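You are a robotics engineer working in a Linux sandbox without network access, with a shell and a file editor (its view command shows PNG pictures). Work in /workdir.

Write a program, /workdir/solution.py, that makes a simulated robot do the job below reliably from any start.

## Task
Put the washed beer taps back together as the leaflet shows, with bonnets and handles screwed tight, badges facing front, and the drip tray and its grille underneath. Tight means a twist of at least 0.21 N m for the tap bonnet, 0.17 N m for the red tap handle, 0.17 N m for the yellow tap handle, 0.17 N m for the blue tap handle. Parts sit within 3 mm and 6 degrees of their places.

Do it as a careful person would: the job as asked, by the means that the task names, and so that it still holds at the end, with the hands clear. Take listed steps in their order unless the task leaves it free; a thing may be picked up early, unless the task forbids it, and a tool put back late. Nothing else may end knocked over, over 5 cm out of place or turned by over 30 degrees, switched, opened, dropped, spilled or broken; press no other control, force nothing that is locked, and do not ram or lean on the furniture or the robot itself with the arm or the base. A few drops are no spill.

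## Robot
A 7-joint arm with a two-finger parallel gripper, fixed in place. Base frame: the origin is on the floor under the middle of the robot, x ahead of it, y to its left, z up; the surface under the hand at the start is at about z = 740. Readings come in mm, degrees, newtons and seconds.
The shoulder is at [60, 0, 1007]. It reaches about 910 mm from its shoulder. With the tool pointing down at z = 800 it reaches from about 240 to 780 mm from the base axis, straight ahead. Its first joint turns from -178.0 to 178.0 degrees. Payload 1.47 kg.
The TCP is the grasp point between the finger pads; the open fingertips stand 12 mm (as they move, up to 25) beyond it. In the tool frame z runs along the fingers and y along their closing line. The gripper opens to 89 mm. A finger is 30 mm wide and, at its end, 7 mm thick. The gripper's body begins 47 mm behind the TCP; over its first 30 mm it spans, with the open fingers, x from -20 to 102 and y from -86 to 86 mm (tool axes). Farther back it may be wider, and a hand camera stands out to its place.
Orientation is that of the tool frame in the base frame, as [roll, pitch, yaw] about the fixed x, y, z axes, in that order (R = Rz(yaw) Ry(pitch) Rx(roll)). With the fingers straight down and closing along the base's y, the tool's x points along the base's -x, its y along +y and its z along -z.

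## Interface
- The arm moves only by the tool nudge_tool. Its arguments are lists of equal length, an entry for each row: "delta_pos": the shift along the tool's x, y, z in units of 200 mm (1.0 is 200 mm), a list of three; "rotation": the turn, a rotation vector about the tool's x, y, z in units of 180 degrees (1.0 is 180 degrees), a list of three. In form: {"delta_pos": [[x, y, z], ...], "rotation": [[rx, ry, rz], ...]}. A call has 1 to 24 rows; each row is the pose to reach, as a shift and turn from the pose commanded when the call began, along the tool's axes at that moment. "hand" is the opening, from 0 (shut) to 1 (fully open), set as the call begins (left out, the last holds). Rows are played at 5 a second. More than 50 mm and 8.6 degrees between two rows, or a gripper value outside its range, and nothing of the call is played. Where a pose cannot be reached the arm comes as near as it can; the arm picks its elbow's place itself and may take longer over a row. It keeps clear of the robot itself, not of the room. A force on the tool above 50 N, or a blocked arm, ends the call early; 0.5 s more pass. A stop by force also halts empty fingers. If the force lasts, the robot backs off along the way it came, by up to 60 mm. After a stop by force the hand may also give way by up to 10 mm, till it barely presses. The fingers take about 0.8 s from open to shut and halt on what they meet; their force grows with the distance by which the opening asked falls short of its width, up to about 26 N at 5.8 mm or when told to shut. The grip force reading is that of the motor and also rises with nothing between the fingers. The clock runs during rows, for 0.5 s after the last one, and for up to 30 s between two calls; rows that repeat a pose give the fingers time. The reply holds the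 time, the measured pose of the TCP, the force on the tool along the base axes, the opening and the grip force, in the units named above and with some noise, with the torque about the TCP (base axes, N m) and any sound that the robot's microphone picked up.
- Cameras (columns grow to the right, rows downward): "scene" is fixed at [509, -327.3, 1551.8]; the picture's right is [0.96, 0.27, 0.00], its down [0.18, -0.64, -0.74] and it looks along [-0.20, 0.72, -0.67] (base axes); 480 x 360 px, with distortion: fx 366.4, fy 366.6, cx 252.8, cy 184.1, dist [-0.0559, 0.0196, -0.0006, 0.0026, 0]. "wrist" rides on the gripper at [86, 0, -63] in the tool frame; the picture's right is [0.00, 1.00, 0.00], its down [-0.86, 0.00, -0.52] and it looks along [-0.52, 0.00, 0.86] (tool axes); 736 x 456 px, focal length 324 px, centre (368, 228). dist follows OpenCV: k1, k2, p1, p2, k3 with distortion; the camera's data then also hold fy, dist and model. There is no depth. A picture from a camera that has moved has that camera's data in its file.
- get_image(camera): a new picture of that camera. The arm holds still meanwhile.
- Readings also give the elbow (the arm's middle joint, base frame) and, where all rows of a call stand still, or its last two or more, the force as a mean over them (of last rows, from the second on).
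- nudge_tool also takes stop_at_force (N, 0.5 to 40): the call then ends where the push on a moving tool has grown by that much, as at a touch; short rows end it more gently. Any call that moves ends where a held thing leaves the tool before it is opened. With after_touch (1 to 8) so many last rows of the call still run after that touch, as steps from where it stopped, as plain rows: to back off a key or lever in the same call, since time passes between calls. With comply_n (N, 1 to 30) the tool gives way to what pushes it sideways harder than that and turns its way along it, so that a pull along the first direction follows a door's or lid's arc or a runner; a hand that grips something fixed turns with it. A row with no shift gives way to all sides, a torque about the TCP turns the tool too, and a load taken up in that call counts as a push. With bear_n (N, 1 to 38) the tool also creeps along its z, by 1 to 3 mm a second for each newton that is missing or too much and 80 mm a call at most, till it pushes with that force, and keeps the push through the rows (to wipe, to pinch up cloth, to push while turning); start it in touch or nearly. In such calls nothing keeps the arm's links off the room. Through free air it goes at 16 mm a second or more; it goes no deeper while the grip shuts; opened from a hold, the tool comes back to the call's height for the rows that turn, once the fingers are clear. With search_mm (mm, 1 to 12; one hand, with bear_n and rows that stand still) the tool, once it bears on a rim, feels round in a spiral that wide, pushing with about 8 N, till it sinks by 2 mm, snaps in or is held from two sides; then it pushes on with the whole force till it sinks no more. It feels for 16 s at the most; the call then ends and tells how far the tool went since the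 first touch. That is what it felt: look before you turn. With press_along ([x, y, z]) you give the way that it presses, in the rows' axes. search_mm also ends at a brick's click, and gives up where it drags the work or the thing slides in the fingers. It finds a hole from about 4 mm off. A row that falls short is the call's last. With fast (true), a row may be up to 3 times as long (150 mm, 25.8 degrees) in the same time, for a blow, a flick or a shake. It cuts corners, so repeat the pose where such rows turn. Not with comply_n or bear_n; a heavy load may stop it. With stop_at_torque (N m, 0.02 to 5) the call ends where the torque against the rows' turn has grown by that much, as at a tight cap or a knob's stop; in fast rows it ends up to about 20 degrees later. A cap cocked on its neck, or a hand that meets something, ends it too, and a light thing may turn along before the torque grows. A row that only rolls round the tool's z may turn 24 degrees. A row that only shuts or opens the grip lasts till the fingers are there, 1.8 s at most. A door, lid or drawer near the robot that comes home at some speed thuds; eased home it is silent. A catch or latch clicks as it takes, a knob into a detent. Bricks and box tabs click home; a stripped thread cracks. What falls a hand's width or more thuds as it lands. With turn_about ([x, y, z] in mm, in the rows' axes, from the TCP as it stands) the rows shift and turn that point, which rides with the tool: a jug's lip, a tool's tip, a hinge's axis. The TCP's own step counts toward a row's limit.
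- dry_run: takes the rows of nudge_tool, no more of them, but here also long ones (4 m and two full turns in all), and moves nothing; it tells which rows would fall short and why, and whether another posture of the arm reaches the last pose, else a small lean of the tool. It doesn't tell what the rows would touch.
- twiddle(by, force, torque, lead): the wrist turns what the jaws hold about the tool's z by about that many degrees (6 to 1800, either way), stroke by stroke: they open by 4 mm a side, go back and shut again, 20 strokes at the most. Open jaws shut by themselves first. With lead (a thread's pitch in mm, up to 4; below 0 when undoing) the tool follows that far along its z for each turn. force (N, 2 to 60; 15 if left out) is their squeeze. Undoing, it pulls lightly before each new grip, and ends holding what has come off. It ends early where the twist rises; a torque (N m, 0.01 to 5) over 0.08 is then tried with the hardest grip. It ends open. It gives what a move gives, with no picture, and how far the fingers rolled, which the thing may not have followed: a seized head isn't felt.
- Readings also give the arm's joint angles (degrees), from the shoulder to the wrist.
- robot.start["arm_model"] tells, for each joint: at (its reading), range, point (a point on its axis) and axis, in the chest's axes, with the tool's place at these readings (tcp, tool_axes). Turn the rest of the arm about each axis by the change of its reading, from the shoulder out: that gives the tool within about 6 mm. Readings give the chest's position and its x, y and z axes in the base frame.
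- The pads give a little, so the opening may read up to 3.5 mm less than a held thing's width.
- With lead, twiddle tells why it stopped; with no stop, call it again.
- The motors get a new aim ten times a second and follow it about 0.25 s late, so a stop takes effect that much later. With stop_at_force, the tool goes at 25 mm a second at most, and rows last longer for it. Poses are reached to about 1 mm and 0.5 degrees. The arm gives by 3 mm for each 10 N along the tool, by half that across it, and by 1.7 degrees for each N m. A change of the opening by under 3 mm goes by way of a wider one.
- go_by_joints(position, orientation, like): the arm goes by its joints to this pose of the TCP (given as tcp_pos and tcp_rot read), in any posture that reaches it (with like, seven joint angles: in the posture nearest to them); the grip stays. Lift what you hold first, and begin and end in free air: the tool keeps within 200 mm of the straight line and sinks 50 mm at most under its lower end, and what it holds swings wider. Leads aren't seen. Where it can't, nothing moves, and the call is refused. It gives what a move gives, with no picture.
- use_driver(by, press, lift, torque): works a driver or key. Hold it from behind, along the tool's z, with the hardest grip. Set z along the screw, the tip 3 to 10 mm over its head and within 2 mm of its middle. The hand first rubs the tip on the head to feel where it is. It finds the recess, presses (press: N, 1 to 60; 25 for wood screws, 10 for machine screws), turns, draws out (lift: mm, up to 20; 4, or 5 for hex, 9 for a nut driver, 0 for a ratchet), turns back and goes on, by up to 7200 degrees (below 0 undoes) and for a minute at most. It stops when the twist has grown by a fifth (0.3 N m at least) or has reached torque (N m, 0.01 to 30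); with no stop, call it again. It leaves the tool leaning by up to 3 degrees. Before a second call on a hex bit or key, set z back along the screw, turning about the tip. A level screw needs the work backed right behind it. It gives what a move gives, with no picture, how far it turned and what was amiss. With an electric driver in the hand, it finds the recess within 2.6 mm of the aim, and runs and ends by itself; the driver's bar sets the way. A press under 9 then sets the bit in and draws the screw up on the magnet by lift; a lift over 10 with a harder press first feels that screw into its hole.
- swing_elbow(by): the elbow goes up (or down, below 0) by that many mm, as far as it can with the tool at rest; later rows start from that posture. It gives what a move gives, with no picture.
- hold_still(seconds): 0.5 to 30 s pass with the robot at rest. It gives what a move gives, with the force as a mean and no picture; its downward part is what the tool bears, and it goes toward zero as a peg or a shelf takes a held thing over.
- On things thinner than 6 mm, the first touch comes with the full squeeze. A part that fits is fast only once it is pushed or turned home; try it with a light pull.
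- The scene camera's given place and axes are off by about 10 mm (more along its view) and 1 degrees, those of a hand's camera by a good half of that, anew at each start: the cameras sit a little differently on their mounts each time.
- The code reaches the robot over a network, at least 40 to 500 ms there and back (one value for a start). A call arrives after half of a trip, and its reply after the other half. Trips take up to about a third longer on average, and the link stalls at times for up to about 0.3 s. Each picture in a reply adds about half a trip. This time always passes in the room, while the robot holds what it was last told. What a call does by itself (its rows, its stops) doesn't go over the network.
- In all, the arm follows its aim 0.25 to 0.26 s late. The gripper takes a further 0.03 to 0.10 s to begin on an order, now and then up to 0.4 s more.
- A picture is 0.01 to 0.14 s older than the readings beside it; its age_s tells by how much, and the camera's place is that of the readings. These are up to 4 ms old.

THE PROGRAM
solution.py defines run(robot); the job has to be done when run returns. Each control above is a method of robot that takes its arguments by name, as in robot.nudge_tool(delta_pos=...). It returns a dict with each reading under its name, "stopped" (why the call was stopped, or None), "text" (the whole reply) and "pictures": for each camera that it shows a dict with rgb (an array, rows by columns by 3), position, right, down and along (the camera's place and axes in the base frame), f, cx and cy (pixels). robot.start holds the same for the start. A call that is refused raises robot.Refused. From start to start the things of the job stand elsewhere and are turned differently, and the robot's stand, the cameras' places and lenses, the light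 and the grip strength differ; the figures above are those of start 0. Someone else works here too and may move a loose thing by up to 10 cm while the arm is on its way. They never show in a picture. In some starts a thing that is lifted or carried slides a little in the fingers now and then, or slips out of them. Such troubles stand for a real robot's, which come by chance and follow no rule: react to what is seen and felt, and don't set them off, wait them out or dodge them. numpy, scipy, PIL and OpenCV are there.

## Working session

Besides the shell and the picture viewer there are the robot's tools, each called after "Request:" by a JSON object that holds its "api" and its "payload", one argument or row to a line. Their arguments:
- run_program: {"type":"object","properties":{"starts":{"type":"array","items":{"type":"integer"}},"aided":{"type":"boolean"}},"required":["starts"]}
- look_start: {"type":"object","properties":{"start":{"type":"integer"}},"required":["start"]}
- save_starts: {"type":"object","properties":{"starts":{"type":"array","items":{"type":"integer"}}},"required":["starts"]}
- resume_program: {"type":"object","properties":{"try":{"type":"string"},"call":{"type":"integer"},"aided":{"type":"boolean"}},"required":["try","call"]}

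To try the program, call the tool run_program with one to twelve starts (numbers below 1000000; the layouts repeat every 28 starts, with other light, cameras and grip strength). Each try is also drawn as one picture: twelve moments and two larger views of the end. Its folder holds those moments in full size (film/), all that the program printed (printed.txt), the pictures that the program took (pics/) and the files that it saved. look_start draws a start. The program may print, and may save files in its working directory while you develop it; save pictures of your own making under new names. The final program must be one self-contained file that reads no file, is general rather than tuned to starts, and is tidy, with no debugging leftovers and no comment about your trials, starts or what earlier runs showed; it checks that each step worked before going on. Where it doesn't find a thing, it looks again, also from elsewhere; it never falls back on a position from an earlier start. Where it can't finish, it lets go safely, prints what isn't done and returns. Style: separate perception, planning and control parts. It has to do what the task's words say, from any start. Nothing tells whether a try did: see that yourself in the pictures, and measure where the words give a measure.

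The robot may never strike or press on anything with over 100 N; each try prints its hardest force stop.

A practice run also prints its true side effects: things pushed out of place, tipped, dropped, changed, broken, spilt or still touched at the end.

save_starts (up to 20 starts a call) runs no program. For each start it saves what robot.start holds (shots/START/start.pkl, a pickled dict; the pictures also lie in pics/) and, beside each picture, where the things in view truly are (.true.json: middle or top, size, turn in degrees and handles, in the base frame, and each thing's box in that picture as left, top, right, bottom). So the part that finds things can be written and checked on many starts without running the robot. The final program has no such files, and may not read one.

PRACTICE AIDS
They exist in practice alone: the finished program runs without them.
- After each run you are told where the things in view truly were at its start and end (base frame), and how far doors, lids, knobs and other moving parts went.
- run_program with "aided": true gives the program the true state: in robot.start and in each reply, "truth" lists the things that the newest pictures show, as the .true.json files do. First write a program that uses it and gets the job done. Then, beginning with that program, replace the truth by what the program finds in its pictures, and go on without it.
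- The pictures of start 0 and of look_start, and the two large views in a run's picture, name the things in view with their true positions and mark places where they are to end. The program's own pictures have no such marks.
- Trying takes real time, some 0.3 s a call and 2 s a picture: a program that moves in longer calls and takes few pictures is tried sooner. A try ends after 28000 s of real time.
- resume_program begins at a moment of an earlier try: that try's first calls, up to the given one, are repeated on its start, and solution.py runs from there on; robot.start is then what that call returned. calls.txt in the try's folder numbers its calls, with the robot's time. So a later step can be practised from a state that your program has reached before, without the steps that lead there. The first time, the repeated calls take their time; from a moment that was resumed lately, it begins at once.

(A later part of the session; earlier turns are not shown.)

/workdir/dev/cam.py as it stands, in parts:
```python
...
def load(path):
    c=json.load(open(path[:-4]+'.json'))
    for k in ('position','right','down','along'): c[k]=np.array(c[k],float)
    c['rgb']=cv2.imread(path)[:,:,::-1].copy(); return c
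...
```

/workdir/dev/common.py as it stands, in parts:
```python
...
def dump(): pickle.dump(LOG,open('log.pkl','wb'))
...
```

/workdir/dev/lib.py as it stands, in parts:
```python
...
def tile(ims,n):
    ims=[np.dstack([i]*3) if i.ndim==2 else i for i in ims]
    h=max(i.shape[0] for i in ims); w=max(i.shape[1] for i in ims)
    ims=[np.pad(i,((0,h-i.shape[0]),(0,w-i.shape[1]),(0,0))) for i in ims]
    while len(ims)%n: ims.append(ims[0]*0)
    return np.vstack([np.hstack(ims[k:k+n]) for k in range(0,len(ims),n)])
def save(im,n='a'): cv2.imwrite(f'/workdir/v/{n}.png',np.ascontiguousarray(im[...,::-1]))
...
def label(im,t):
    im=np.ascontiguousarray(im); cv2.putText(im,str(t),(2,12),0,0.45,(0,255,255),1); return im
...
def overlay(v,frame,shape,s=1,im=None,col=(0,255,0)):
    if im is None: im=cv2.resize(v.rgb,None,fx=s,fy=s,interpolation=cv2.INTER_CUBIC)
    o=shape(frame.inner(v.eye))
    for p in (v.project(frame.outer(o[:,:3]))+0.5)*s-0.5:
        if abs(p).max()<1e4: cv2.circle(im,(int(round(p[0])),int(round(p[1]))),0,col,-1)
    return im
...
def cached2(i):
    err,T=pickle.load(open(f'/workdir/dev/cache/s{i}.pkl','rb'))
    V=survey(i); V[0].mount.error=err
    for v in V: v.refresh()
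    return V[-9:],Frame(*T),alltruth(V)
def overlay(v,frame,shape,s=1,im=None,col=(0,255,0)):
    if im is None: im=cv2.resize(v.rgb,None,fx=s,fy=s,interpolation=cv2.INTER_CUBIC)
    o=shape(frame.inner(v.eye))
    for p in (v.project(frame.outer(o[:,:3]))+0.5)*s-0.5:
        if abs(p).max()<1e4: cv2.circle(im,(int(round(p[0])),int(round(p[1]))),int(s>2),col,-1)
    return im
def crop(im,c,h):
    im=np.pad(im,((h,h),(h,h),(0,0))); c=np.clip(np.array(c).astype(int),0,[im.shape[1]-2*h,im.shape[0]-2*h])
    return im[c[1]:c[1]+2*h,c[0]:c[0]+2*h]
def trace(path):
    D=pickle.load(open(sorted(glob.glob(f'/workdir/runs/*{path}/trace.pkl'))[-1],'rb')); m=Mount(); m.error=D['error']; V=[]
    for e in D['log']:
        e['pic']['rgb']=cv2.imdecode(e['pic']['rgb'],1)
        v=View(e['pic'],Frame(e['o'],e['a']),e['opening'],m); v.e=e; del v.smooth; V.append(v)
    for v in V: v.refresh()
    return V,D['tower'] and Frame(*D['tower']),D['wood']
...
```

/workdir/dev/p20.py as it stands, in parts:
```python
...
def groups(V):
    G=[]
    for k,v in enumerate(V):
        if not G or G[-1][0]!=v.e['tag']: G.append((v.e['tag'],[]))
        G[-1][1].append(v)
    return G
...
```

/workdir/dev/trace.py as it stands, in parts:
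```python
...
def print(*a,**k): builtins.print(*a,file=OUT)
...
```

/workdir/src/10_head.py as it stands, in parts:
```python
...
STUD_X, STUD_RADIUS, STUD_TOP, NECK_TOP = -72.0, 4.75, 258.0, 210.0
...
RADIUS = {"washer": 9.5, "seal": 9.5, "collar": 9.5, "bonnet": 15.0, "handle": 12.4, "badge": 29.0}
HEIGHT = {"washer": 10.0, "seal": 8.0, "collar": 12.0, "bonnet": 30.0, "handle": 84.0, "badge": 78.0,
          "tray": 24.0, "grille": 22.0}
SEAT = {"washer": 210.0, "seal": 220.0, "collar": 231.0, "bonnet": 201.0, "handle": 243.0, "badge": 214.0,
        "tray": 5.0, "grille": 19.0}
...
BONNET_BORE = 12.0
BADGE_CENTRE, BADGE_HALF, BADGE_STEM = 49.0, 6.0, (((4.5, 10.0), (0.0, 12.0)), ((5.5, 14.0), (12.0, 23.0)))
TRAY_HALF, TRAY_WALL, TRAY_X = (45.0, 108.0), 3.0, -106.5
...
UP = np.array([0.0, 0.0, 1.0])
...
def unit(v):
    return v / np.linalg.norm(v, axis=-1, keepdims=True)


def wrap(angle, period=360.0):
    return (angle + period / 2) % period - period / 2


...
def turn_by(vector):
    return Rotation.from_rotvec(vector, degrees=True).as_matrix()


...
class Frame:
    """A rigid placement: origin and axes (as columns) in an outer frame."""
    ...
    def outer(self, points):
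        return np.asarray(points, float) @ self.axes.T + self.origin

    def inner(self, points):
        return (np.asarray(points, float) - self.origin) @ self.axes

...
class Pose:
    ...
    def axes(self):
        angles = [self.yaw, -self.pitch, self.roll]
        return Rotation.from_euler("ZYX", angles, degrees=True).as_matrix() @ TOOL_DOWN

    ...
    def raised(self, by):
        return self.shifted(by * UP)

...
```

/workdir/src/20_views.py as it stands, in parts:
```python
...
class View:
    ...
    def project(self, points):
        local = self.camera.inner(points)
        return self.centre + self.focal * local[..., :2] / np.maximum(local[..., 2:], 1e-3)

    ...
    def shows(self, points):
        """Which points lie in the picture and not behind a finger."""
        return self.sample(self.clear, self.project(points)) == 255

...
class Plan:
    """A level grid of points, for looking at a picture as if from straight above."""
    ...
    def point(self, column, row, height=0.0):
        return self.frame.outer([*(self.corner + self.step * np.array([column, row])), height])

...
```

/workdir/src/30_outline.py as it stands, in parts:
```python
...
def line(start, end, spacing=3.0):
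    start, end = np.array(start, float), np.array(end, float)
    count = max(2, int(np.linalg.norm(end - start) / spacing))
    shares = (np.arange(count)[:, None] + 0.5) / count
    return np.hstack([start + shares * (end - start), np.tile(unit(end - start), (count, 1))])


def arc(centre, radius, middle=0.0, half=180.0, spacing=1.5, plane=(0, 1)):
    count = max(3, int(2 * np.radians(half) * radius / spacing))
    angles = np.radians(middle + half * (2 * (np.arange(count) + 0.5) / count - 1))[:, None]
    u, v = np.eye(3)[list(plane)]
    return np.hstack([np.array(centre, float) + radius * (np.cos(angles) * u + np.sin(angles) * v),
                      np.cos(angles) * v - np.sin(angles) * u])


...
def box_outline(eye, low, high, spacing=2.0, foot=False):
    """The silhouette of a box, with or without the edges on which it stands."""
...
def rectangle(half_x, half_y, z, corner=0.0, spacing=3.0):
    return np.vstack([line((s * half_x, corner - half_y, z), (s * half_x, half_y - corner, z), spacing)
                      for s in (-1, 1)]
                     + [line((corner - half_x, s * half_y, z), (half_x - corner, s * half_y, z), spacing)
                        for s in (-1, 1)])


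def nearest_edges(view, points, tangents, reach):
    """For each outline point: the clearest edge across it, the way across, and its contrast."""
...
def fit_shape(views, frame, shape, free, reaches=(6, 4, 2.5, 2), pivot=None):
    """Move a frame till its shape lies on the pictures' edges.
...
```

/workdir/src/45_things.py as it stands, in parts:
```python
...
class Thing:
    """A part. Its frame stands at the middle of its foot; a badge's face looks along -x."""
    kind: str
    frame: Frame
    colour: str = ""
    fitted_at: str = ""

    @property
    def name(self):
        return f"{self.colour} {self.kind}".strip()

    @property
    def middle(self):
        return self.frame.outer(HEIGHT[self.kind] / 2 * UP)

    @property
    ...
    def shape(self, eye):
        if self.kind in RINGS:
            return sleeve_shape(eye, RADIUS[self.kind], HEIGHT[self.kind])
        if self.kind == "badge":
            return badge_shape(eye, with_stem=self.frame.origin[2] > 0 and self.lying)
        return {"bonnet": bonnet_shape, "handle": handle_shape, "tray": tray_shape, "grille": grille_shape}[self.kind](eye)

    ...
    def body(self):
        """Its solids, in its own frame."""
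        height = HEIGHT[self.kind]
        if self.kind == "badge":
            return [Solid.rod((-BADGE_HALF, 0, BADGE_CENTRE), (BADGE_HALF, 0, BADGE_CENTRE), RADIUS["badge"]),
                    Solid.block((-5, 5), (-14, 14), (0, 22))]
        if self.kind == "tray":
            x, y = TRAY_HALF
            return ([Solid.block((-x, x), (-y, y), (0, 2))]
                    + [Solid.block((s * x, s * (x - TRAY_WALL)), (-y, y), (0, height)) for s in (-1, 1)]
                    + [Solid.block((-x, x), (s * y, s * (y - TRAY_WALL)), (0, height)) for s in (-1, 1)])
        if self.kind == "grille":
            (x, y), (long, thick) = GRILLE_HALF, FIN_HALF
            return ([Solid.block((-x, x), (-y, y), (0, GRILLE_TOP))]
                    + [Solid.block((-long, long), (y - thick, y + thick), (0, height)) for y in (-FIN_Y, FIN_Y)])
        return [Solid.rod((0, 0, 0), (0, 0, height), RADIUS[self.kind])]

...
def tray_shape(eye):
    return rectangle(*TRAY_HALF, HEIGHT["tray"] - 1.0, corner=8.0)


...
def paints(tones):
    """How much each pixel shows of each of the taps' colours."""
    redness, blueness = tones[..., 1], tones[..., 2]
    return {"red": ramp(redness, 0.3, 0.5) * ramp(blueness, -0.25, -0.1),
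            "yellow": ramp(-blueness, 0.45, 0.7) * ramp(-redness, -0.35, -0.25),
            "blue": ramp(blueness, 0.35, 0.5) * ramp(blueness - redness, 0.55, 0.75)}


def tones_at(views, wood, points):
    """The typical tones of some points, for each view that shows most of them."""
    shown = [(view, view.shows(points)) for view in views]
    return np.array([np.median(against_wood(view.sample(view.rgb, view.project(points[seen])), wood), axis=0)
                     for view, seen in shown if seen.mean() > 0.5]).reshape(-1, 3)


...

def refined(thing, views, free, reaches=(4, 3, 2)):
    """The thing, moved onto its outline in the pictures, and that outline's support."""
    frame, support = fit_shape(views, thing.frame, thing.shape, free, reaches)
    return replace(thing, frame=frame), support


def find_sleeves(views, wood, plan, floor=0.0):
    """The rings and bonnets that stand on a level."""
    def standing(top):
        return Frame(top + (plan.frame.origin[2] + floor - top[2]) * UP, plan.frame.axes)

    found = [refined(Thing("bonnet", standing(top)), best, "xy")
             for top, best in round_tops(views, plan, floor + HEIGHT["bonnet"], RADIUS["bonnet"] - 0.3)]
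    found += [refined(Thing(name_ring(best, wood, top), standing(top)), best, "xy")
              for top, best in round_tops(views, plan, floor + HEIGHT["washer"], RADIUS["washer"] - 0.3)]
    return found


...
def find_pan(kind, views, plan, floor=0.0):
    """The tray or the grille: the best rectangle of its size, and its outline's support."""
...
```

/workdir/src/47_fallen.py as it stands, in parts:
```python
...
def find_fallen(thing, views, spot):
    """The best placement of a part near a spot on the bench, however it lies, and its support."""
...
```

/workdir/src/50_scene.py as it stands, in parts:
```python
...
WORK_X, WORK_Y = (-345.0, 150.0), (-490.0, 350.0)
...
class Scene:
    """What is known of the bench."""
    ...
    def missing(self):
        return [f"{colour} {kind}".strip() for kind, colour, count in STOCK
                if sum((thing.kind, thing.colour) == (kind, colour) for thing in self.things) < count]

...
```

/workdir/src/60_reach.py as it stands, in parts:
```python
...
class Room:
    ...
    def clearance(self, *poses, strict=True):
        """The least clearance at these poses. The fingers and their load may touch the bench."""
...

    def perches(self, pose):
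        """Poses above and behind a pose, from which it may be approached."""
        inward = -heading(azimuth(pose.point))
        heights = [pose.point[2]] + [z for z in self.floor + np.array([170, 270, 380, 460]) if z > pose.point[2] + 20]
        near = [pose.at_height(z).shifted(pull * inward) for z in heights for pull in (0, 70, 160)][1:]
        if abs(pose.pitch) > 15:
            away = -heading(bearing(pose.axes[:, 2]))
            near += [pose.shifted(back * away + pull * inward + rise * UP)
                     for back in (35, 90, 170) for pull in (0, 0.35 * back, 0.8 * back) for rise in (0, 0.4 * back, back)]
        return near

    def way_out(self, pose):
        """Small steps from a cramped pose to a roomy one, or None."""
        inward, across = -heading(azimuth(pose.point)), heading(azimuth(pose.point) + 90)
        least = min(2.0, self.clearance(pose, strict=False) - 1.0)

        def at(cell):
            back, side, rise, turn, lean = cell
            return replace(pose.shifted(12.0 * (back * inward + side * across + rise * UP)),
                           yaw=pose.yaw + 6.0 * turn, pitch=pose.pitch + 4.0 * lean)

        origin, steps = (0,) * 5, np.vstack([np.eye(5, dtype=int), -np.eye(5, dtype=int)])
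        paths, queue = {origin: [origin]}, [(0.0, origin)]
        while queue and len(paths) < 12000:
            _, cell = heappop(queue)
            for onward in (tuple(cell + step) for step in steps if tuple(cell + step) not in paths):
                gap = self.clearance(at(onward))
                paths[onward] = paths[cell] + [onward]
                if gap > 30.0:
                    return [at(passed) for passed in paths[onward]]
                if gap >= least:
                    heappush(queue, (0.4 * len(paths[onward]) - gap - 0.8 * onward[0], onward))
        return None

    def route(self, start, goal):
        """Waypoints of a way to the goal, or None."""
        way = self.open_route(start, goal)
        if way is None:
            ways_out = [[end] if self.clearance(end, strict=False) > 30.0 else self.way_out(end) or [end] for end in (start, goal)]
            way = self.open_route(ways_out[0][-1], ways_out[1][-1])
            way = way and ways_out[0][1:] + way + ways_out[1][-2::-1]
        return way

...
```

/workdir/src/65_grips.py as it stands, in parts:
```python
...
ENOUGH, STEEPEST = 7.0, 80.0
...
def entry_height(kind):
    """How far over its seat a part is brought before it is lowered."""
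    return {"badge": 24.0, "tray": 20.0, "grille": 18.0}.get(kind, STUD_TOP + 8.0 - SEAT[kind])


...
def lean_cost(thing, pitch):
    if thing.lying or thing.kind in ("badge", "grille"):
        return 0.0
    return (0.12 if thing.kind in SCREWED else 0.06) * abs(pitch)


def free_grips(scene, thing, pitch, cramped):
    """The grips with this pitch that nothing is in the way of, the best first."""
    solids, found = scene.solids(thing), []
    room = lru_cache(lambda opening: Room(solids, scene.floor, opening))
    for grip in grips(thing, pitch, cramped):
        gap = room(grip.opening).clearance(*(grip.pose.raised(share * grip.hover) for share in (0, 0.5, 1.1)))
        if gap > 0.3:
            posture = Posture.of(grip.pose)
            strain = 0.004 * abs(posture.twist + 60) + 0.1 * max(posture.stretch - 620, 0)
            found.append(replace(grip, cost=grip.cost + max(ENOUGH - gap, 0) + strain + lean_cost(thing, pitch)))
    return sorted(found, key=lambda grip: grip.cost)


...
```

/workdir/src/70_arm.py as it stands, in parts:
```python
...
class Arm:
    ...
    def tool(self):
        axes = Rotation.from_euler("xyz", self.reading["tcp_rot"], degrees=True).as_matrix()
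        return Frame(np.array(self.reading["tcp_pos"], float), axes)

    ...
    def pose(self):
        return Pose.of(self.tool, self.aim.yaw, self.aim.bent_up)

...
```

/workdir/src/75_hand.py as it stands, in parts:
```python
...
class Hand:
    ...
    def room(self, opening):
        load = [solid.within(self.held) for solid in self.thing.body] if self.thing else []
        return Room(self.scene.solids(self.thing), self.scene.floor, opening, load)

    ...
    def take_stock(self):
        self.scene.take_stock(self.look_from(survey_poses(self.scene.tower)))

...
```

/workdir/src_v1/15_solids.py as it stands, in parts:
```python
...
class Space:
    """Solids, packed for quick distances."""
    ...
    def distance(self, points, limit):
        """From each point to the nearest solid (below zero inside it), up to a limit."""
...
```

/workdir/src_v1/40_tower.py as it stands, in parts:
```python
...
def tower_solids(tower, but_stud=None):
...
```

```bash
cd /workdir && cat dev/lib.py dev/p14.py dev/p22.py dev/p24.py dev/x6.py; ls runs | tail -30
```

```text
import glob,pickle,json,sys,time
import numpy as np,cv2
np.set_printoptions(precision=2,suppress=True,linewidth=220)
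for _f in sorted(glob.glob('/workdir/src/*.py')): exec(compile(open(_f).read(),_f,'exec'),globals())
def tool_of(r): return Frame(np.array(r['tcp_pos'],float),Rotation.from_euler('xyz',r['tcp_rot'],degrees=True).as_matrix())
def shot(i):
    s=pickle.load(open(f'/workdir/shots/{i}/start.pkl','rb'))
    return View(s['pictures']['wrist'],tool_of(s),s['opening'],Mount())
def truth(i): return json.load(open(f'/workdir/shots/{i}/pics/000_scene.true.json'))['things']
def tile(ims,n):
    ims=[np.dstack([i]*3) if i.ndim==2 else i for i in ims]
    h=max(i.shape[0] for i in ims); w=max(i.shape[1] for i in ims)
    ims=[np.pad(i,((0,h-i.shape[0]),(0,w-i.shape[1]),(0,0))) for i in ims]
    while len(ims)%n: ims.append(ims[0]*0)
    return np.vstack([np.hstack(ims[k:k+n]) for k in range(0,len(ims),n)])
def save(im,n='a'): cv2.imwrite(f'/workdir/v/{n}.png',np.ascontiguousarray(im[...,::-1]))
def u8(x): return (np.clip(x,0,1)*255).astype(np.uint8)
def label(im,t):
    im=np.ascontiguousarray(im); cv2.putText(im,str(t),(2,12),0,0.45,(0,255,255),1); return im
def loadrun(path,cal=None):
    L=pickle.load(open(sorted(glob.glob(f'/workdir/runs/{path}*log.pkl' if path.endswith("/") else f'/workdir/runs/{path}*/log.pkl'))[-1] if not path.endswith('.pkl') else path,'rb')); m=Mount()
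    V=[View(e['pic'],Frame(e['o'],e['a']),e['opening'],m) for e in L]
    for v,e in zip(V,L): v.e=e
    if cal: calibrate(m,V[:cal])
    for v in V: v.refresh()
    return V
def overlay(v,frame,shape,s=1,im=None,col=(0,255,0)):
    if im is None: im=cv2.resize(v.rgb,None,fx=s,fy=s,interpolation=cv2.INTER_CUBIC)
    o=shape(frame.inner(v.eye))
    for p in (v.project(frame.outer(o[:,:3]))+0.5)*s-0.5:
        if abs(p).max()<1e4: cv2.circle(im,(int(round(p[0])),int(round(p[1]))),0,col,-1)
    return im
SURV=[0,1,3,4,6,8,9,12,17,21,23,24,26]
def cached(i):
    err,T=pickle.load(open(f'/workdir/dev/cache/{i}.pkl','rb'))
    V=loadrun(f'00[89]_start{i}/')
    V[0].mount.error=err
    for v in V: v.refresh()
    return V[-7:],Frame(*T)
def showlog(path,idx=None,crop=None,n=3,s=1.0,name='a'):
    V=loadrun(path)
    ims=[]
    for k,v in enumerate(V):
        if idx is not None and k not in idx: continue
        im=v.rgb if crop is None else v.rgb[crop[1]:crop[3],crop[0]:crop[2]]
        im=cv2.resize(im,None,fx=s,fy=s,interpolation=cv2.INTER_CUBIC if s>1 else cv2.INTER_AREA)
        ims.append(label(im,f"{k} {v.e.get('tag')}"))
    save(tile(ims,n),name); return V
def survey(i): return loadrun(f'0[12][890]_start{112+i}/')
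def alltruth(V):
    out=[]
    for v in V:
        for t in v.e['truth'] or []:
            if not any(o['name']==t['name'] and np.linalg.norm(np.subtract(o['centre'],t['centre']))<3 for o in out): out.append(t)
    return out
LAY=[i for i in range(28) if i not in (17,19)]
def cached2(i):
    err,T=pickle.load(open(f'/workdir/dev/cache/s{i}.pkl','rb'))
    V=survey(i); V[0].mount.error=err
    for v in V: v.refresh()
    return V[-9:],Frame(*T),alltruth(V)
def overlay(v,frame,shape,s=1,im=None,col=(0,255,0)):
    if im is None: im=cv2.resize(v.rgb,None,fx=s,fy=s,interpolation=cv2.INTER_CUBIC)
    o=shape(frame.inner(v.eye))
    for p in (v.project(frame.outer(o[:,:3]))+0.5)*s-0.5:
        if abs(p).max()<1e4: cv2.circle(im,(int(round(p[0])),int(round(p[1]))),int(s>2),col,-1)
    return im
def crop(im,c,h):
    im=np.pad(im,((h,h),(h,h),(0,0))); c=np.clip(np.array(c).astype(int),0,[im.shape[1]-2*h,im.shape[0]-2*h])
    return im[c[1]:c[1]+2*h,c[0]:c[0]+2*h]
def trace(path):
    D=pickle.load(open(sorted(glob.glob(f'/workdir/runs/*{path}/trace.pkl'))[-1],'rb')); m=Mount(); m.error=D['error']; V=[]
    for e in D['log']:
        e['pic']['rgb']=cv2.imdecode(e['pic']['rgb'],1)
        v=View(e['pic'],Frame(e['o'],e['a']),e['opening'],m); v.e=e; del v.smooth; V.append(v)
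    for v in V: v.refresh()
    return V,D['tower'] and Frame(*D['tower']),D['wood']
def _smooth(self,name):
    if name=='smooth': return cv2.GaussianBlur(self.rgb.astype(np.float32),(0,0),0.6)
View.__getattr__=_smooth
def show(V,idx,box=None,n=4,s=1.0,name='a'):
    save(tile([label(cv2.resize(V[k].rgb if box is None else V[k].rgb[box[1]:box[3],box[0]:box[2]],None,fx=s,fy=s,interpolation=cv2.INTER_CUBIC if s>1 else cv2.INTER_AREA),f"{k} {V[k].e['tag']}") for k in idx],n),name)
def fk(start,q):
    M=pickle.load(open(f'/workdir/shots/{start}/start.pkl','rb')); A=M['arm_model']; J=[dict(point=p,axis=x,at=t) for p,x,t in zip(A['point'],A['axis'],A['at'])]
    T=Frame(np.array(M['chest position'],float),np.array(M['chest axes'],float).T); pts=[]
    for j,a in zip(J,q):
        p=np.array(j['point'],float); R=turn_by(unit(np.array(j['axis'],float))*(a-j['at'])); pts.append(T.outer(p))
        T=T@Frame(p-R@p,R)
    return np.array(pts+[T.outer(A['tcp'])])
exec(open('/workdir/dev/lib.py').read())
import os
def scene_of(i):
    f=f'/workdir/dev/cache/scene{i}.pkl'
    if os.path.exists(f): return pickle.load(open(f,'rb'))
    V,T,tr=cached2(i); S=Scene(T,V); S.take_stock(V)
    y=[t for t in tr if t['name']=='yellow badge'][0]
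    F=Frame.flat(*y['centre'][:2],T.origin[2]+6,y['yaw']+90)
    S.things=[t for t in S.things if t.kind!='badge']+[Thing('badge',F@Frame.flat(-80*k,0,0),c) for k,c in enumerate(('yellow','red','blue'))]
    S.clutter,S.spots=find_clutter(V,S.wood,T,S.leaflet,S.things); S.slots=[t.frame for t in S.things if t.kind=='badge']
    pickle.dump(S,open(f,'wb')); return S
REST=[(k,'blue') for k in('washer','seal','bonnet','collar','handle')]+[(k,c) for c in('yellow','red') for k in('washer','seal','bonnet','collar')]+[('handle','yellow'),('handle','red'),('tray','holder'),('grille','holder')]
if __name__=='__main__':
  for i in [int(a) for a in sys.argv[1:]] or LAY:
    S=scene_of(i); t0=time.time(); order=plan_badges(S); out=f'{i} {S.missing()} {"".join(c[0] for c in order)} '
    at=Pose(S.tower.outer((-250,0,400)),S.tower.yaw-120)
    for k,tap in [('badge',c) for c in order]+REST:
        c=[(plan_transfer(S,t,tap),t) for t in S.loose(k,tap)]
        c=[x for x in c if x[0]]
        if not c: out+=f'\n   FAIL {k} {tap} {[S.tower.inner(t.frame.origin) for t in S.loose(k,tap)]}\n'; t=(S.loose(k,tap)+[Thing(k,S.tower)])[0]
        else:
            G,t=min(c,key=lambda x:x[0].cost); g=G.pose; sc=G.cost; pl=plan_placing(S,t,tap,g)
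            if sc>4 or abs(g.roll)>1: out+=f"{k[:2]}{g.pitch:.0f}"+(f"r{g.roll:.0f}" if abs(g.roll)>1 else '')+f"/{sc:.0f}"+('*' if G.hover!=HOVER[k] else '')+('B' if pl.pose.bent_up and k!='grille' else '')+' '
            if k!='grille':
                r=Room(S.solids(),S.floor,G.opening).route(at,g.raised(G.hover)); out+=(f' L{len(r)}{k}{S.tower.inner(t.middle).round()} ' if len(r)>4 else '') if r else f' NOROUTE1{k}{S.tower.inner(t.middle).round()} y{g.yaw-S.tower.yaw:.0f} p{g.pitch:.0f} '
            held=g.frame.inverse()@t.frame
            r=Room(S.solids(t),S.floor,WIDTH[k],[b.within(held) for b in t.body]).route(g.raised(G.hover*1.1),pl.pose.raised(entry_height(k))); out+='' if r else f' NOROUTE2{k} '
            at=pl.pose.raised(entry_height(k)+10)
            if k in SCREWED:
                t.frame=S.seat(k,tap); q=plan_strokes(S,t,tap)
                if not q or q.stroke<150 or q.pose.pitch<-1: out+=f"{k[0]}{tap[0]}({pl.stroke};{q.pose.pitch:.0f},{q.stroke}) " if q else 'NOSTROKE '
        t.frame=S.seat(k,tap); t.fitted_at=tap
    print(out,'%.0fs'%(time.time()-t0),flush=True)
import sys; sys.path.insert(0,'dev')
from lib import *
from p20 import groups
def sees(solids,view,point):
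    way=np.linspace(point,view.eye,80)[3:]
    return view.shows(point[None])[0] and Space(solids).distance(way,10.).min()>0
ims=[]
for s in sys.argv[1:]:
    V,T,w=trace(f'027_start{s}'); G=groups(V); ref=G[0][1][-10:]; prev=None
    for i,(tag,g) in enumerate(G):
        if not tag.startswith('survey'): continue
        name=tag[7:]; kind=name.split()[-1]; close=G[i+1][1] if i+1<len(G) and G[i+1][0].startswith('close') else []
        plan=Plan(T,(-400,220),(-560,330),1.5)
        if prev is None:
            prev=g
            if not close: continue
            c=np.mean([v.tool.origin for v in close],axis=0); t=min([t for v in close for t in v.e['truth'] if kind in t['name']],key=lambda t:np.linalg.norm((t['centre']-c)[:2]))
            cands=[(np.array([*t['centre'][:2],T.origin[2]])+[8,-6,0],1)]
        else:
            N=np.max([changes(prev,g,w,plan,h) for h in (6,18)],axis=0); prev=g
            n,lab,st,cen=cv2.connectedComponentsWithStats(np.uint8(N>0.45))
            cands=sorted([(plan.point(*cen[k]),st[k,4]) for k in range(1,n) if st[k,4]>15],key=lambda c:-c[1])[:3]
        for spot,area in cands:
            t0=time.time()
            vs=[v for v in g+close if sees(tower_solids(T),v,spot+10*UP)]
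            vs=sorted(vs,key=lambda v:np.linalg.norm(v.eye-spot))[:6]
            if not vs: continue
            th,sup=find_fallen(Thing(kind,T,name[:-len(kind)].strip()),vs,spot)
            ts=[t for v in g+close for t in v.e['truth'] if kind in t['name'] and np.linalg.norm(t['centre']-th.middle)<30]
            t=min(ts,key=lambda t:np.linalg.norm(t['centre']-th.middle)) if ts else None
            print(s,name,'area',area,T.inner(th.middle).round(),'tilt',round(np.degrees(np.arccos(th.axis[2]))),f'sup {sup:.2f} n{len(vs)} {time.time()-t0:.0f}s',t and (th.middle-t['centre']).round(1),t and t['tilt'] or '',flush=True)
            if sup>0.42 or t:
                v=vs[0]; h=int(324/np.linalg.norm(v.eye-spot)*(HEIGHT[kind]/2+14))*3
                ims.append(label(cv2.resize(crop(overlay(v,th.frame,th.shape,3),v.project(th.middle)*3,h),(200,200),interpolation=cv2.INTER_AREA),f"{s} {name} {sup:.2f}"))
save(tile(ims,8),'a'+sys.argv[1])
import sys; __name__='x'
exec(open('/workdir/dev/p14.py').read())
S=scene_of(4)
for k,tap in [('badge',c) for c in TAP_Y]+REST[:9]:
    t=[t for t in S.loose(k,tap) if np.linalg.norm(S.tower.inner(t.middle)[:2]-[-79,-188])>5][0]; t.frame=S.seat(k,tap); t.fitted_at=tap
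t=S.loose('bonnet')[0]; G=plan_transfer(S,t,'red'); g=G.pose; print(S.tower.inner(t.middle),G,g.yaw-S.tower.yaw,Posture.of(g))
R=Room(S.solids(t),S.floor,30,[b.within(g.frame.inverse()@t.frame) for b in t.body])
print([round(R.clearance(g.raised(h))) for h in range(0,400,30)],[round(Posture.of(g.raised(h)).stretch) for h in range(0,400,30)])
pl=plan_placing(S,t,'red',g); print(pl,R.clearance(pl.pose.raised(entry_height('bonnet'))))
for e in (g.raised(37),pl.pose.raised(entry_height('bonnet'))):
    w=R.way_out(e); print(w and (len(w),S.tower.inner(w[-1].point),w[-1].yaw,w[-1].pitch))
def _run(robot):
    arm=Arm(robot); scene=first_survey(arm); hand=Hand(arm,scene)
    rng=np.random.default_rng(int(abs(robot.start['tcp_pos'][0])*10+abs(robot.start['force'][0])*1000))
    taps=list(TAP_Y)
    for kind in ('badge',rng.choice(RINGS),'bonnet','handle','bonnet','collar','badge'):
        tap=taps[rng.integers(3)]
        while not scene.loose(kind,tap): tap=taps[rng.integers(3)]
        try:
            hand.fetch(kind,tap); thing=hand.thing; TAG[0]='held'; arm.look()
            placing=plan_placing(scene,thing,tap,arm.pose) if not setattr(thing,'frame',arm.tool@hand.held) else None
            way=hand.room(arm.opening).route(arm.aim,placing.pose.raised(entry_height(kind)))
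            rows=[]
            for w in way: rows+=arm.rows_to(rows[-1] if rows else arm.aim,w,ROW_SHIFT)
            k=int(len(rows)*rng.uniform(0.35,0.9))
            for i in range(0,k,8): arm.play(rows[i:min(i+8,k)])
            hand.thing=None
            try: arm.play(rows[k:k+3]+rows[k:k+3][-1:]*3,WIDTH[kind]+14)
            except Slipped: pass
            scene.things.remove(thing); note(arm,f'DROP {thing.name} from {scene.tower.inner(arm.tool.origin)}')
            TAG[0]='survey '+thing.name; n=len(LOG); hand.look_from(survey_poses(scene.tower))
            ts=[t for e in LOG[n:] for t in e['truth'] or [] if kind in t['name'] and thing.colour in t['name']]
            old=[o.middle for o in scene.things if o.kind==kind]+DROPPED
            ts=[t for t in ts if all(np.linalg.norm(t['centre']-o)>6 for o in old)]
            if not ts: print('  GONE'); continue
            t=ts[-1]; DROPPED.append(np.array(t['centre'])); print('  LIES',t['name'],scene.tower.inner(t['centre']),t['yaw'],t['tilt'],t['foot_top_z'])
            if t['centre'][2]>700:
                TAG[0]='close '+thing.name; hand.look_around(np.array(t['centre']))
        except Trouble as e:
            note(arm,f'TROUBLE {e}'); hand.thing=None; arm.set_opening(arm.opening+8); arm.move(arm.aim.raised(30))
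DROPPED=[]
019_start132
019_start133
019_start134
019_start135
020_start136
020_start137
020_start138
020_start139
021_start4
022_start0
022_start1
022_start12
022_start138
022_start21
022_start32
023_start32
024_start32
025_start1
025_start12
025_start138
025_start32
026_start12
027_start112
027_start115
027_start118
027_start121
027_start124
027_start127
027_start133
027_start136
```

View /workdir/start0/pics/000_scene.png

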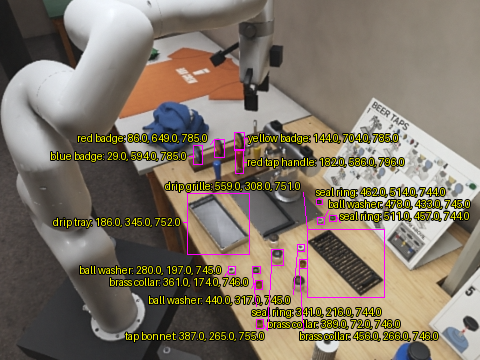

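```bash
cd /workdir && python3 - <<'EOF'
import re
def sub(path, old, new, count=1):
    s=open(path).read(); assert old in s, (path, old); open(path,'w').write(s.replace(old,new,count))
open('dev/ed.py','w').write('''def sub(path, old, new, count=1):
    path='/workdir/src/'+path
    s=open(path).read(); assert old in s, (path, old); open(path,'w').write(s.replace(old,new,count))
def between(path, start, end, new):
    path='/workdir/src/'+path
    s=open(path).read(); i=s.index(start); j=s.index(end,i) if end else len(s); open(path,'w').write(s[:i]+new+s[j:])
''')
exec(open('dev/ed.py').read())
sub('45_things.py','with_stem=self.frame.origin[2] > 0 and self.lying','with_stem=self.lying')
sub('45_things.py','''    fitted_at: str = ""
''','''    fitted_at: str = ""
    missed_grips: tuple = ()
''')
between('45_things.py','def refined(','def find_sleeves','''def refined(thing, views, free, reaches=(4, 3, 2), pivot=None):
    """The thing, moved onto its outline in the pictures, and that outline's support."""
    frame, support = fit_shape(views, thing.frame, thing.shape, free, reaches, pivot)
    return replace(thing, frame=frame), support


''')
sub('60_reach.py','''    def perches(self, pose):''','''    def headroom(self, pose):
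        return self.clearance(*(pose.raised(rise) for rise in (70, 140, 210, 280)), strict=False)

    def roomy(self, pose):
        return self.clearance(pose, strict=False) > 30.0 and self.headroom(pose) > 14.0

    def perches(self, pose):''')
sub('60_reach.py','if gap > 30.0:','if gap > 30.0 and self.roomy(at(onward)):')
sub('60_reach.py','[end] if self.clearance(end, strict=False) > 30.0 else self.way_out(end) or [end]','[end] if self.roomy(end) else self.way_out(end) or [end]')
sub('65_grips.py','''            found.append(replace(grip, cost=grip.cost + max(ENOUGH - gap, 0) + strain + lean_cost(thing, pitch)))''',
'''            squeeze = max(ENOUGH - gap, 0) + 0.05 * np.clip(20 - room(grip.opening).headroom(grip.pose), 0, 30)
            misses = sum(abs(wrap(missed.yaw - grip.pose.yaw, 180)) < 25 and abs(missed.pitch - grip.pose.pitch) < 12
                         for missed in thing.missed_grips)
            found.append(replace(grip, cost=grip.cost + squeeze + strain + lean_cost(thing, pitch) + 6.0 * misses))''')
sub('65_grips.py','{"badge": 24.0, "tray": 20.0, "grille": 18.0}.get(kind, STUD_TOP + 8.0 - SEAT[kind])','{"badge": 32.0, "tray": 26.0, "grille": 22.0}.get(kind, STUD_TOP + 17.0 - SEAT[kind])')
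EOF
rm -f dev/cache/scene*.pkl
(timeout 560 python3 dev/p14.py 4 18 20 21 22 2 > /tmp/a.txt 2>&1 &  timeout 560 python3 dev/p14.py 24 25 27 11 23 0 > /tmp/b.txt 2>&1; wait); cut -c1-420 /tmp/a.txt /tmp/b.txt
```

```text
4 [] rby bb(140;-8,140) by(140;-0,140) wa-48/8 br(180;-8,130)  28s
Traceback (most recent call last):
  File "/workdir/dev/p14.py", line 18, in <module>
    c=[(plan_transfer(S,t,tap),t) for t in S.loose(k,tap)]
        ~~~~~~~~~~~~~^^^^^^^^^
  File "/workdir/src/65_grips.py", line 195, in plan_transfer
    placing = plan_placing(scene, thing, tap, grip.pose)
  File "/workdir/src/65_grips.py", line 134, in plan_placing
    kind, held, seat = thing.kind, pose.frame.inverse() @ thing.frame, scene.seat(thing.kind, tap)
                                                                       ~~~~~~~~~~^^^^^^^^^^^^^^^^^
  File "/workdir/src/50_scene.py", line 32, in seat
    tray = next(thing for thing in self.things if thing.kind == "tray")
StopIteration
24 [] rby  L5badge[ -3. 256.  45.] bb(180;-8,130) by(140;-0,140) se0/8* br(140;-8,130) co-54/5  35s
25 [] rby bb(140;-8,130) br(180;-8,130) co-40/4  19s
27 [] rby bb(140;-8,140) by(140;-0,140) se-62/12*  L5seal[90. 15.  4.]  L5bonnet[ -59. -189.   15.] br(180;-8,130)  L5collar[  77. -128.    6.]  30s
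11 [] rby bb(140;-8,140) by(140;-0,140) br(180;-8,130) hr(140;-8,140)  17s
23 [] rby bb(100;-8,100) hb(100;-16,100) by(50;-8,50)  L5collar[-125. -182.    6.] br(150;-8,120) co-58/11*  L23collar[85. 55.  6.] hy(100;-16,100) hr(100;-16,100)  31s
0 [] rby  L5badge[-25. 281.  45.] bb(140;-8,140) se-30/11*  L5seal[ 65. -78.   4.] br(180;-8,130)  51s
```

```bash
cd /workdir && cat > dev/p25.py <<'EOF'
import sys; sys.path.insert(0,'dev')
from lib import *
V,T,tr=cached2(18)
t=[t for t in tr if 'tray' in t['name']]; print([(x['name'],T.inner(x['centre']),x['yaw']-T.yaw) for x in t])
th,s=find_pan('tray',V,Plan(T,WORK_X,WORK_Y,1.5)); print(T.inner(th.middle),th.frame.yaw-T.yaw,s)
save(tile([cv2.resize(overlay(v,th.frame,th.shape),None,fx=.6,fy=.6,interpolation=cv2.INTER_AREA) for v in V],3))
for i in (0,1,2,3,5,7,9,13,20):
    V,T,tr=cached2(i); print(i,[round(find_pan(k,V,Plan(T,WORK_X,WORK_Y,1.5))[1],2) for k in ('tray','grille')],end='; ')
EOF
python3 dev/p25.py
```

```text
[('drip tray', array([-213.16,  -45.87,   12.09]), -91.9738365900362)]
[-211.37  -46.28   12.  ] -2.4271683663075274 0.5986964618249534
0 [0.71, 0.89]; 1 [0.65, 0.89]; 2 [0.77, 0.85]; 3 [0.77, 0.9]; 5 [0.72, 0.89]; 7 [0.69, 0.82]; 9 [0.78, 0.88]; 13 [0.67, 0.88]; 20 [0.69, 0.88]; 
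```

View /workdir/v/a.png

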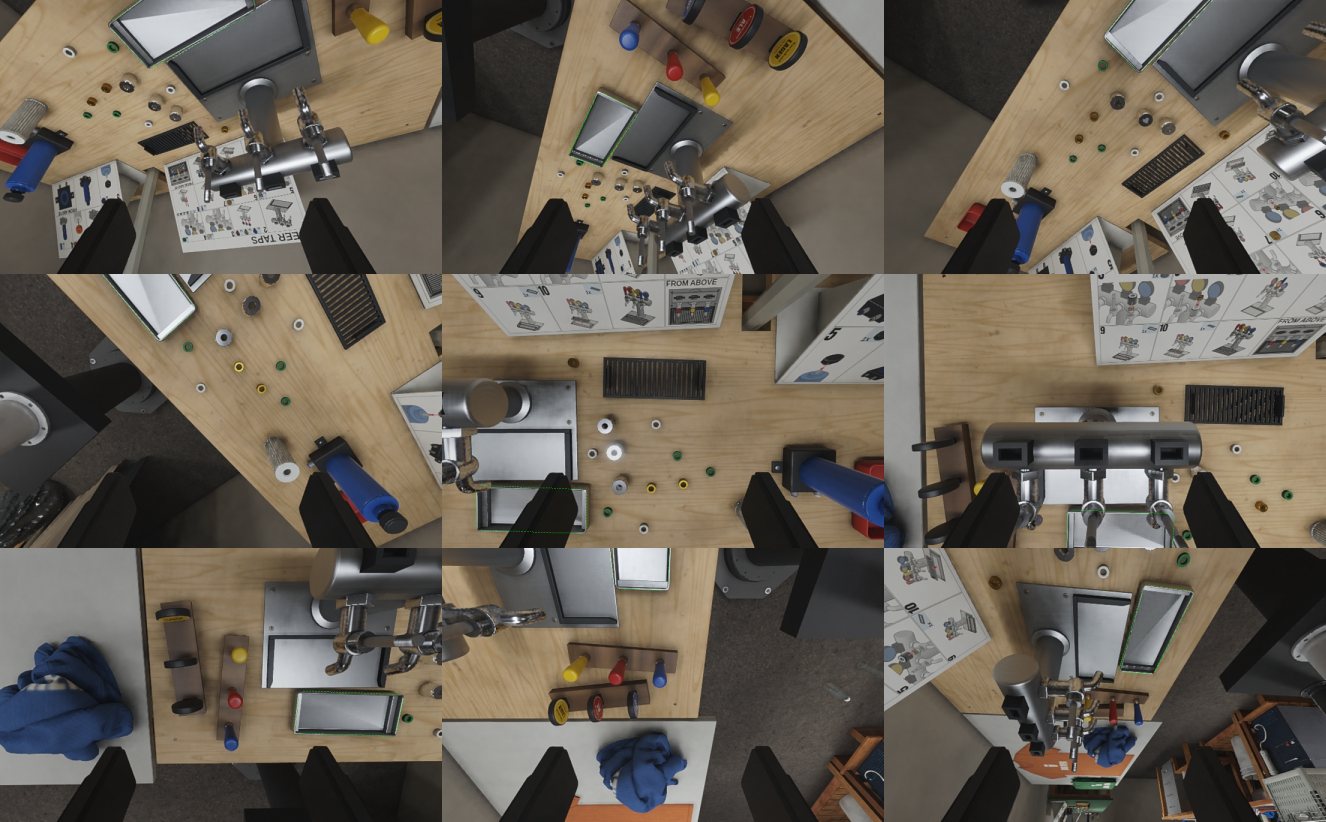

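```bash
cd /workdir && cat > dev/p25.py <<'EOF'
import sys; sys.path.insert(0,'dev')
import lib
from lib import *
V,T,tr=cached2(18); S=Scene(T,V); S.take_stock(V); print(S.missing())
def s1(eye): return rectangle(*TRAY_HALF, 23.0, corner=8.0)
def s2(eye): return np.vstack([rectangle(*TRAY_HALF, 24.0, corner=8.0),rectangle(42,105, 24.0, corner=8.0)])
def s3(eye): return box_outline(eye,(-45,-108,0),(45,108,24),3.0,foot=True)
def s4(eye): return np.vstack([box_outline(eye,(-45,-108,0),(45,108,24),3.0,foot=True),rectangle(42,105, 24.0, corner=8.0)])
for i in (18,0,1,2,3,5,7,9,13,20,22):
    V,T,tr=cached2(i); t=[t for t in tr if 'tray' in t['name']][0]; out=f'{i} '
    th,s=find_pan('tray',V,Plan(T,WORK_X,WORK_Y,1.5))
    for sh in (s1,s2,s3,s4):
        f,s=fit_shape(V,th.frame,sh,'xyc',(4,3,2,2)); out+=f'{np.round(f.inner(t["centre"])[:2],1)} {s:.2f} | '
    print(out)
EOF
python3 dev/p25.py
```

```text
['tray', 'blue badge']
18 [-1.5  0.4] 0.57 | [-0.6  0. ] 0.73 | [-3.  0.] 0.50 | [-1.8  0.2] 0.57 | 
0 [ 0.4 -0. ] 0.71 | [-0.1  0.2] 0.80 | [-2.9 -2.1] 0.63 | [-0.2  0.4] 0.62 | 
1 [0.4 0.1] 0.64 | [-0.3  0.6] 0.78 | [-0.7  0.3] 0.50 | [-0.5  0.8] 0.67 | 
2 [-0.1 -0.8] 0.78 | [-0.4 -0.6] 0.79 | [-3.2 -0.3] 0.64 | [-0.3 -0.6] 0.66 | 
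3 [0.3 0. ] 0.74 | [-0.4  0.1] 0.80 | [-0.7  0.1] 0.51 | [-0.4  0.2] 0.67 | 
5 [ 1.1 -0.7] 0.72 | [ 0.6 -0.4] 0.79 | [ 0.1 -0.6] 0.52 | [ 0.6 -0.4] 0.65 | 
7 [ 0.6 -0.7] 0.69 | [ 0.3 -0.2] 0.77 | [-2.2 -0.4] 0.61 | [ 0.3 -0.2] 0.61 | 
9 [ 0.7 -0.9] 0.78 | [ 0.2 -0.9] 0.81 | [-2.2 -0.9] 0.64 | [ 0.1 -1. ] 0.65 | 
13 [ 1.4 -1.2] 0.67 | [ 1.  -0.5] 0.76 | [-0.4 -0.6] 0.50 | [ 0.5 -0.5] 0.61 | 
20 [ 0.2 -0.8] 0.68 | [-0.4 -0.5] 0.75 | [ 0.5 -0.5] 0.63 | [-0.4 -0.4] 0.66 | 
22 [-0.2 -0. ] 0.73 | [-0.5 -0.2] 0.80 | [-3.3  0.1] 0.63 | [-0.5 -0.1] 0.64 | 
```

```bash
cd /workdir && python3 - <<'EOF'
exec(open('dev/ed.py').read())
sub('45_things.py','''    return rectangle(*TRAY_HALF, HEIGHT["tray"] - 1.0, corner=8.0)''',
'''    x, y = TRAY_HALF
    return np.vstack([rectangle(x - inset, y - inset, HEIGHT["tray"], corner=8.0) for inset in (0.0, TRAY_WALL)])''')
open('src/47_fallen.py','a').write('''def upper_skin(thing):
    """Points on the side of a part that is turned up, where its colour shows."""
    kind, frame = thing.kind, thing.frame
    if kind == "badge":
        side = np.sign(frame.axes[2, 0]) if thing.lying else -1.0
        return frame.outer(arc((side * BADGE_HALF, 0, BADGE_CENTRE), 23.0, plane=(1, 2))[:, :3])
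    if thing.lying:
        return frame.outer(line(0.35 * HEIGHT[kind] * UP, 0.85 * HEIGHT[kind] * UP, 0.5)[:, :3]) + 0.85 * RADIUS[kind] * UP
    return thing.middle + arc(HEIGHT[kind] / 2 * UP, 0.75 * RADIUS[kind])[:, :3]


def bore_contrast(bonnet, views):
    """How clearly the wide bore shows in a bonnet's foot; None if no view faces the foot."""
    bore, contrasts = arc((0, 0, 0), BONNET_BORE, spacing=1.0), []
    for view in views:
        if unit(bonnet.frame.inner(view.eye))[2] < -0.3:
            points, tangents = bonnet.frame.outer(bore[:, :3]), bore[:, 3:] @ bonnet.frame.axes.T
            contrasts.append(np.median(nearest_edges(view, points, tangents, 1.5)[2]))
    return np.median(contrasts) if contrasts else None


''')
EOF
cat > dev/p22.py <<'EOF'
import sys; sys.path.insert(0,'dev')
from lib import *
from p20 import groups
def sees(solids,view,point):
    way=np.linspace(point,view.eye,80)[3:]
    return view.shows(point[None])[0] and Space(solids).distance(way,10.).min()>0
R=[]
for s in sys.argv[1:]:
    V,T,w=trace(f'027_start{s}'); G=groups(V); ref=G[0][1][-10:]; prev=None
    for i,(tag,g) in enumerate(G):
        if not tag.startswith('close'): continue
        name=tag[6:]; kind=name.split()[-1]; close=g; g=G[i-1][1]
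        c=np.mean([v.tool.origin for v in close],axis=0)
        ts=[t for v in close+g for t in v.e['truth'] if kind in t['name']]
        t=min(ts,key=lambda t:np.linalg.norm((t['centre']-c)[:2]))
        spot=np.array([*t['centre'][:2],T.origin[2]])+[6,-5,0]
        vs=[v for v in g+close if sees(tower_solids(T),v,spot+10*UP)]
        vs=sorted(vs,key=lambda v:np.linalg.norm(v.eye-spot))[:6]
        if not vs: continue
        th,sup=find_fallen(Thing(kind,T,name[:-len(kind)].strip()),vs,spot)
        R.append((s,[V.index(v) for v in vs],th.kind,th.colour,th.frame.origin,th.frame.axes,sup,t))
pickle.dump(R,open(f'dev/cache/fallen{sys.argv[1]}.pkl','wb'))
EOF
(python3 dev/p22.py 112 115 118 121 & python3 dev/p22.py 124 127 133 136; wait) 2>&1 | tail -5
cat > dev/p26.py <<'EOF'
import sys; sys.path.insert(0,'dev')
from lib import *
R=sum([pickle.load(open(f'dev/cache/fallen{s}.pkl','rb')) for s in (112,124)],[]); C={}; ims=[]
for s,idx,kind,col,o,a,sup,t in sorted(R,key=lambda r:r[2]):
    if s not in C: C[s]=trace(f'027_start{s}')
    V,T,w=C[s]; vs=[V[i] for i in idx]; th=Thing(kind,Frame(o,a),col)
    tones=np.median(tones_at(vs,w,upper_skin(th)),axis=0); p=paints(tones)
    extra=''
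    if kind=='bonnet':
        fl=replace(th,frame=th.frame@Frame(30*UP,turn_by([180,0,0]))); extra=[bore_contrast(x,vs) and round(float(bore_contrast(x,vs)),1) for x in (th,fl)]
    if kind=='badge': extra=f'faceup {-a[2,0]:.2f}'
    print(len(ims),s,th.name,T.inner(th.middle).round(),'tilt',round(np.degrees(np.arccos(a[2,2]))),t['tilt'],f'sup {sup:.2f} err {np.linalg.norm(th.middle-t["centre"]):.1f}',tones,col and f'{p[col]:.1f}',extra)
    v=vs[0]; h=int(324/np.linalg.norm(v.eye-th.middle)*(HEIGHT[kind]/2+14))*3
    ims.append(label(cv2.resize(crop(cv2.resize(v.rgb,None,fx=3,fy=3,interpolation=cv2.INTER_CUBIC),v.project(th.middle)*3,h),(130,130),interpolation=cv2.INTER_AREA),len(ims)))
save(tile(ims,10))
EOF
python3 dev/p26.py
```

```text
0 112 red badge [-149.   31.   10.] tilt 88 90 sup 0.76 err 0.8 [-0.79 -0.12  0.29] 0.0 faceup -0.99
1 112 blue badge [-35. -77.   9.] tilt 87 64 sup 0.34 err 201.2 [-0.37 -0.1   0.24] 0.0 faceup -0.99
2 115 blue badge [-75. 148.  13.] tilt 77 78 sup 0.70 err 0.8 [-1.02 -0.14  0.26] 0.0 faceup -0.95
3 115 red badge [-77. 146.  15.] tilt 86 78 sup 0.51 err 4.2 [-0.97 -0.13  0.26] 0.0 faceup 0.97
4 118 red badge [-263.  283.    5.] tilt 93 90 sup 0.69 err 1.9 [-0.34  0.47  0.21] 0.9 faceup -0.97
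5 118 yellow badge [-153.  216.    5.] tilt 89 90 sup 0.64 err 1.4 [-0.76 -0.13  0.28] 0.0 faceup 1.00
6 121 red badge [-113. -164.    4.] tilt 88 90 sup 0.76 err 1.7 [-0.71 -0.16  0.28] 0.0 faceup -0.99
7 121 blue badge [ -82. -147.    5.] tilt 98 92 sup 0.61 err 4.4 [-0.14 -0.34  0.58] 1.0 faceup 0.99
8 124 red badge [-74. 225.  14.] tilt 96 95 sup 0.57 err 1.8 [-1.12 -0.13  0.28] 0.0 faceup -0.95
9 127 red badge [-48. 161.  16.] tilt 104 101 sup 0.60 err 2.5 [-1.2  -0.13  0.26] 0.0 faceup -0.93
10 127 blue badge [-272.   86.   19.] tilt 102 104 sup 0.54 err 2.7 [-1.08 -0.14  0.27] 0.0 faceup -0.95
11 133 red badge [-37. 142.  17.] tilt 89 89 sup 0.56 err 3.4 [-0.78  1.06  0.15] 1.0 faceup 0.96
12 136 yellow badge [-95. 128.  19.] tilt 84 88 sup 0.67 err 1.9 [-0.75 -0.16  0.28] 0.0 faceup -0.99
13 136 red badge [-102.  120.   21.] tilt 90 90 sup 0.57 err 0.4 [-0.86 -0.16  0.28] 0.0 faceup 1.00
14 112 bonnet [-172.  -45.   14.] tilt 90 90 sup 0.76 err 0.8 [-0.45 -0.11  0.28]  [40.2, None]
15 124 bonnet [-137.   38.   19.] tilt 1 0 sup 0.80 err 0.8 [-0.76 -0.08  0.24]  [None, 4.5]
16 127 bonnet [-214.  -58.   19.] tilt 1 180 sup 0.73 err 1.0 [-0.51 -0.11  0.25]  [None, 35.3]
17 112 collar [-263.  -62.   12.] tilt 91 90 sup 0.91 err 0.9 [ 0.16 -0.08 -0.31]  
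18 115 collar [-183.  -94.    9.] tilt 89 90 sup 1.00 err 0.3 [ 0.2  -0.06 -0.17]  
19 118 collar [-42. -56.  11.] tilt 2 0 sup 0.81 err 0.4 [-0.63  0.09 -0.2 ]  
20 118 collar [-132. -283.    6.] tilt 4 0 sup 0.85 err 0.4 [ 0.02 -0.01 -0.34]  
21 124 collar [-170.  -64.    8.] tilt 15 17 sup 0.82 err 0.9 [-0.81  0.15 -0.33]  
22 127 collar [-200. -154.    7.] tilt 7 0 sup 0.80 err 0.6 [ 0.09 -0.06 -0.27]  
23 133 collar [-184.  -82.    6.] tilt 3 0 sup 0.75 err 0.8 [ 0.08 -0.05 -0.37]  
24 136 collar [-145.  -65.   11.] tilt 1 0 sup 0.99 err 0.4 [ 0.11 -0.04 -0.29]  
25 136 collar [-97. -53.  14.] tilt 89 90 sup 0.90 err 0.8 [-0.34  0.02 -0.32]  
26 127 red handle [-176.   90.   14.] tilt 93 92 sup 0.80 err 0.8 [-0.41  0.57  0.23] 1.0 
27 112 seal [-256.  -41.    8.] tilt 12 180 sup 0.97 err 0.5 [-0.52 -0.62 -0.05]  
28 115 seal [-226. -298.    4.] tilt 2 0 sup 1.00 err 0.5 [-0.68 -0.67 -0.15]  
29 121 seal [-233.   17.   13.] tilt 89 90 sup 0.92 err 0.3 [-0.63 -0.82 -0.16]  
30 124 seal [-129. -156.    4.] tilt 3 0 sup 1.00 err 1.5 [-0.55 -0.65 -0.14]  
31 127 seal [-161. -240.    4.] tilt 3 0 sup 0.99 err 0.6 [-0.64 -0.59 -0.14]  
32 133 washer [-141.   42.   10.] tilt 0 0 sup 0.95 err 0.5 [ 0.3  -0.14  0.26]  
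```

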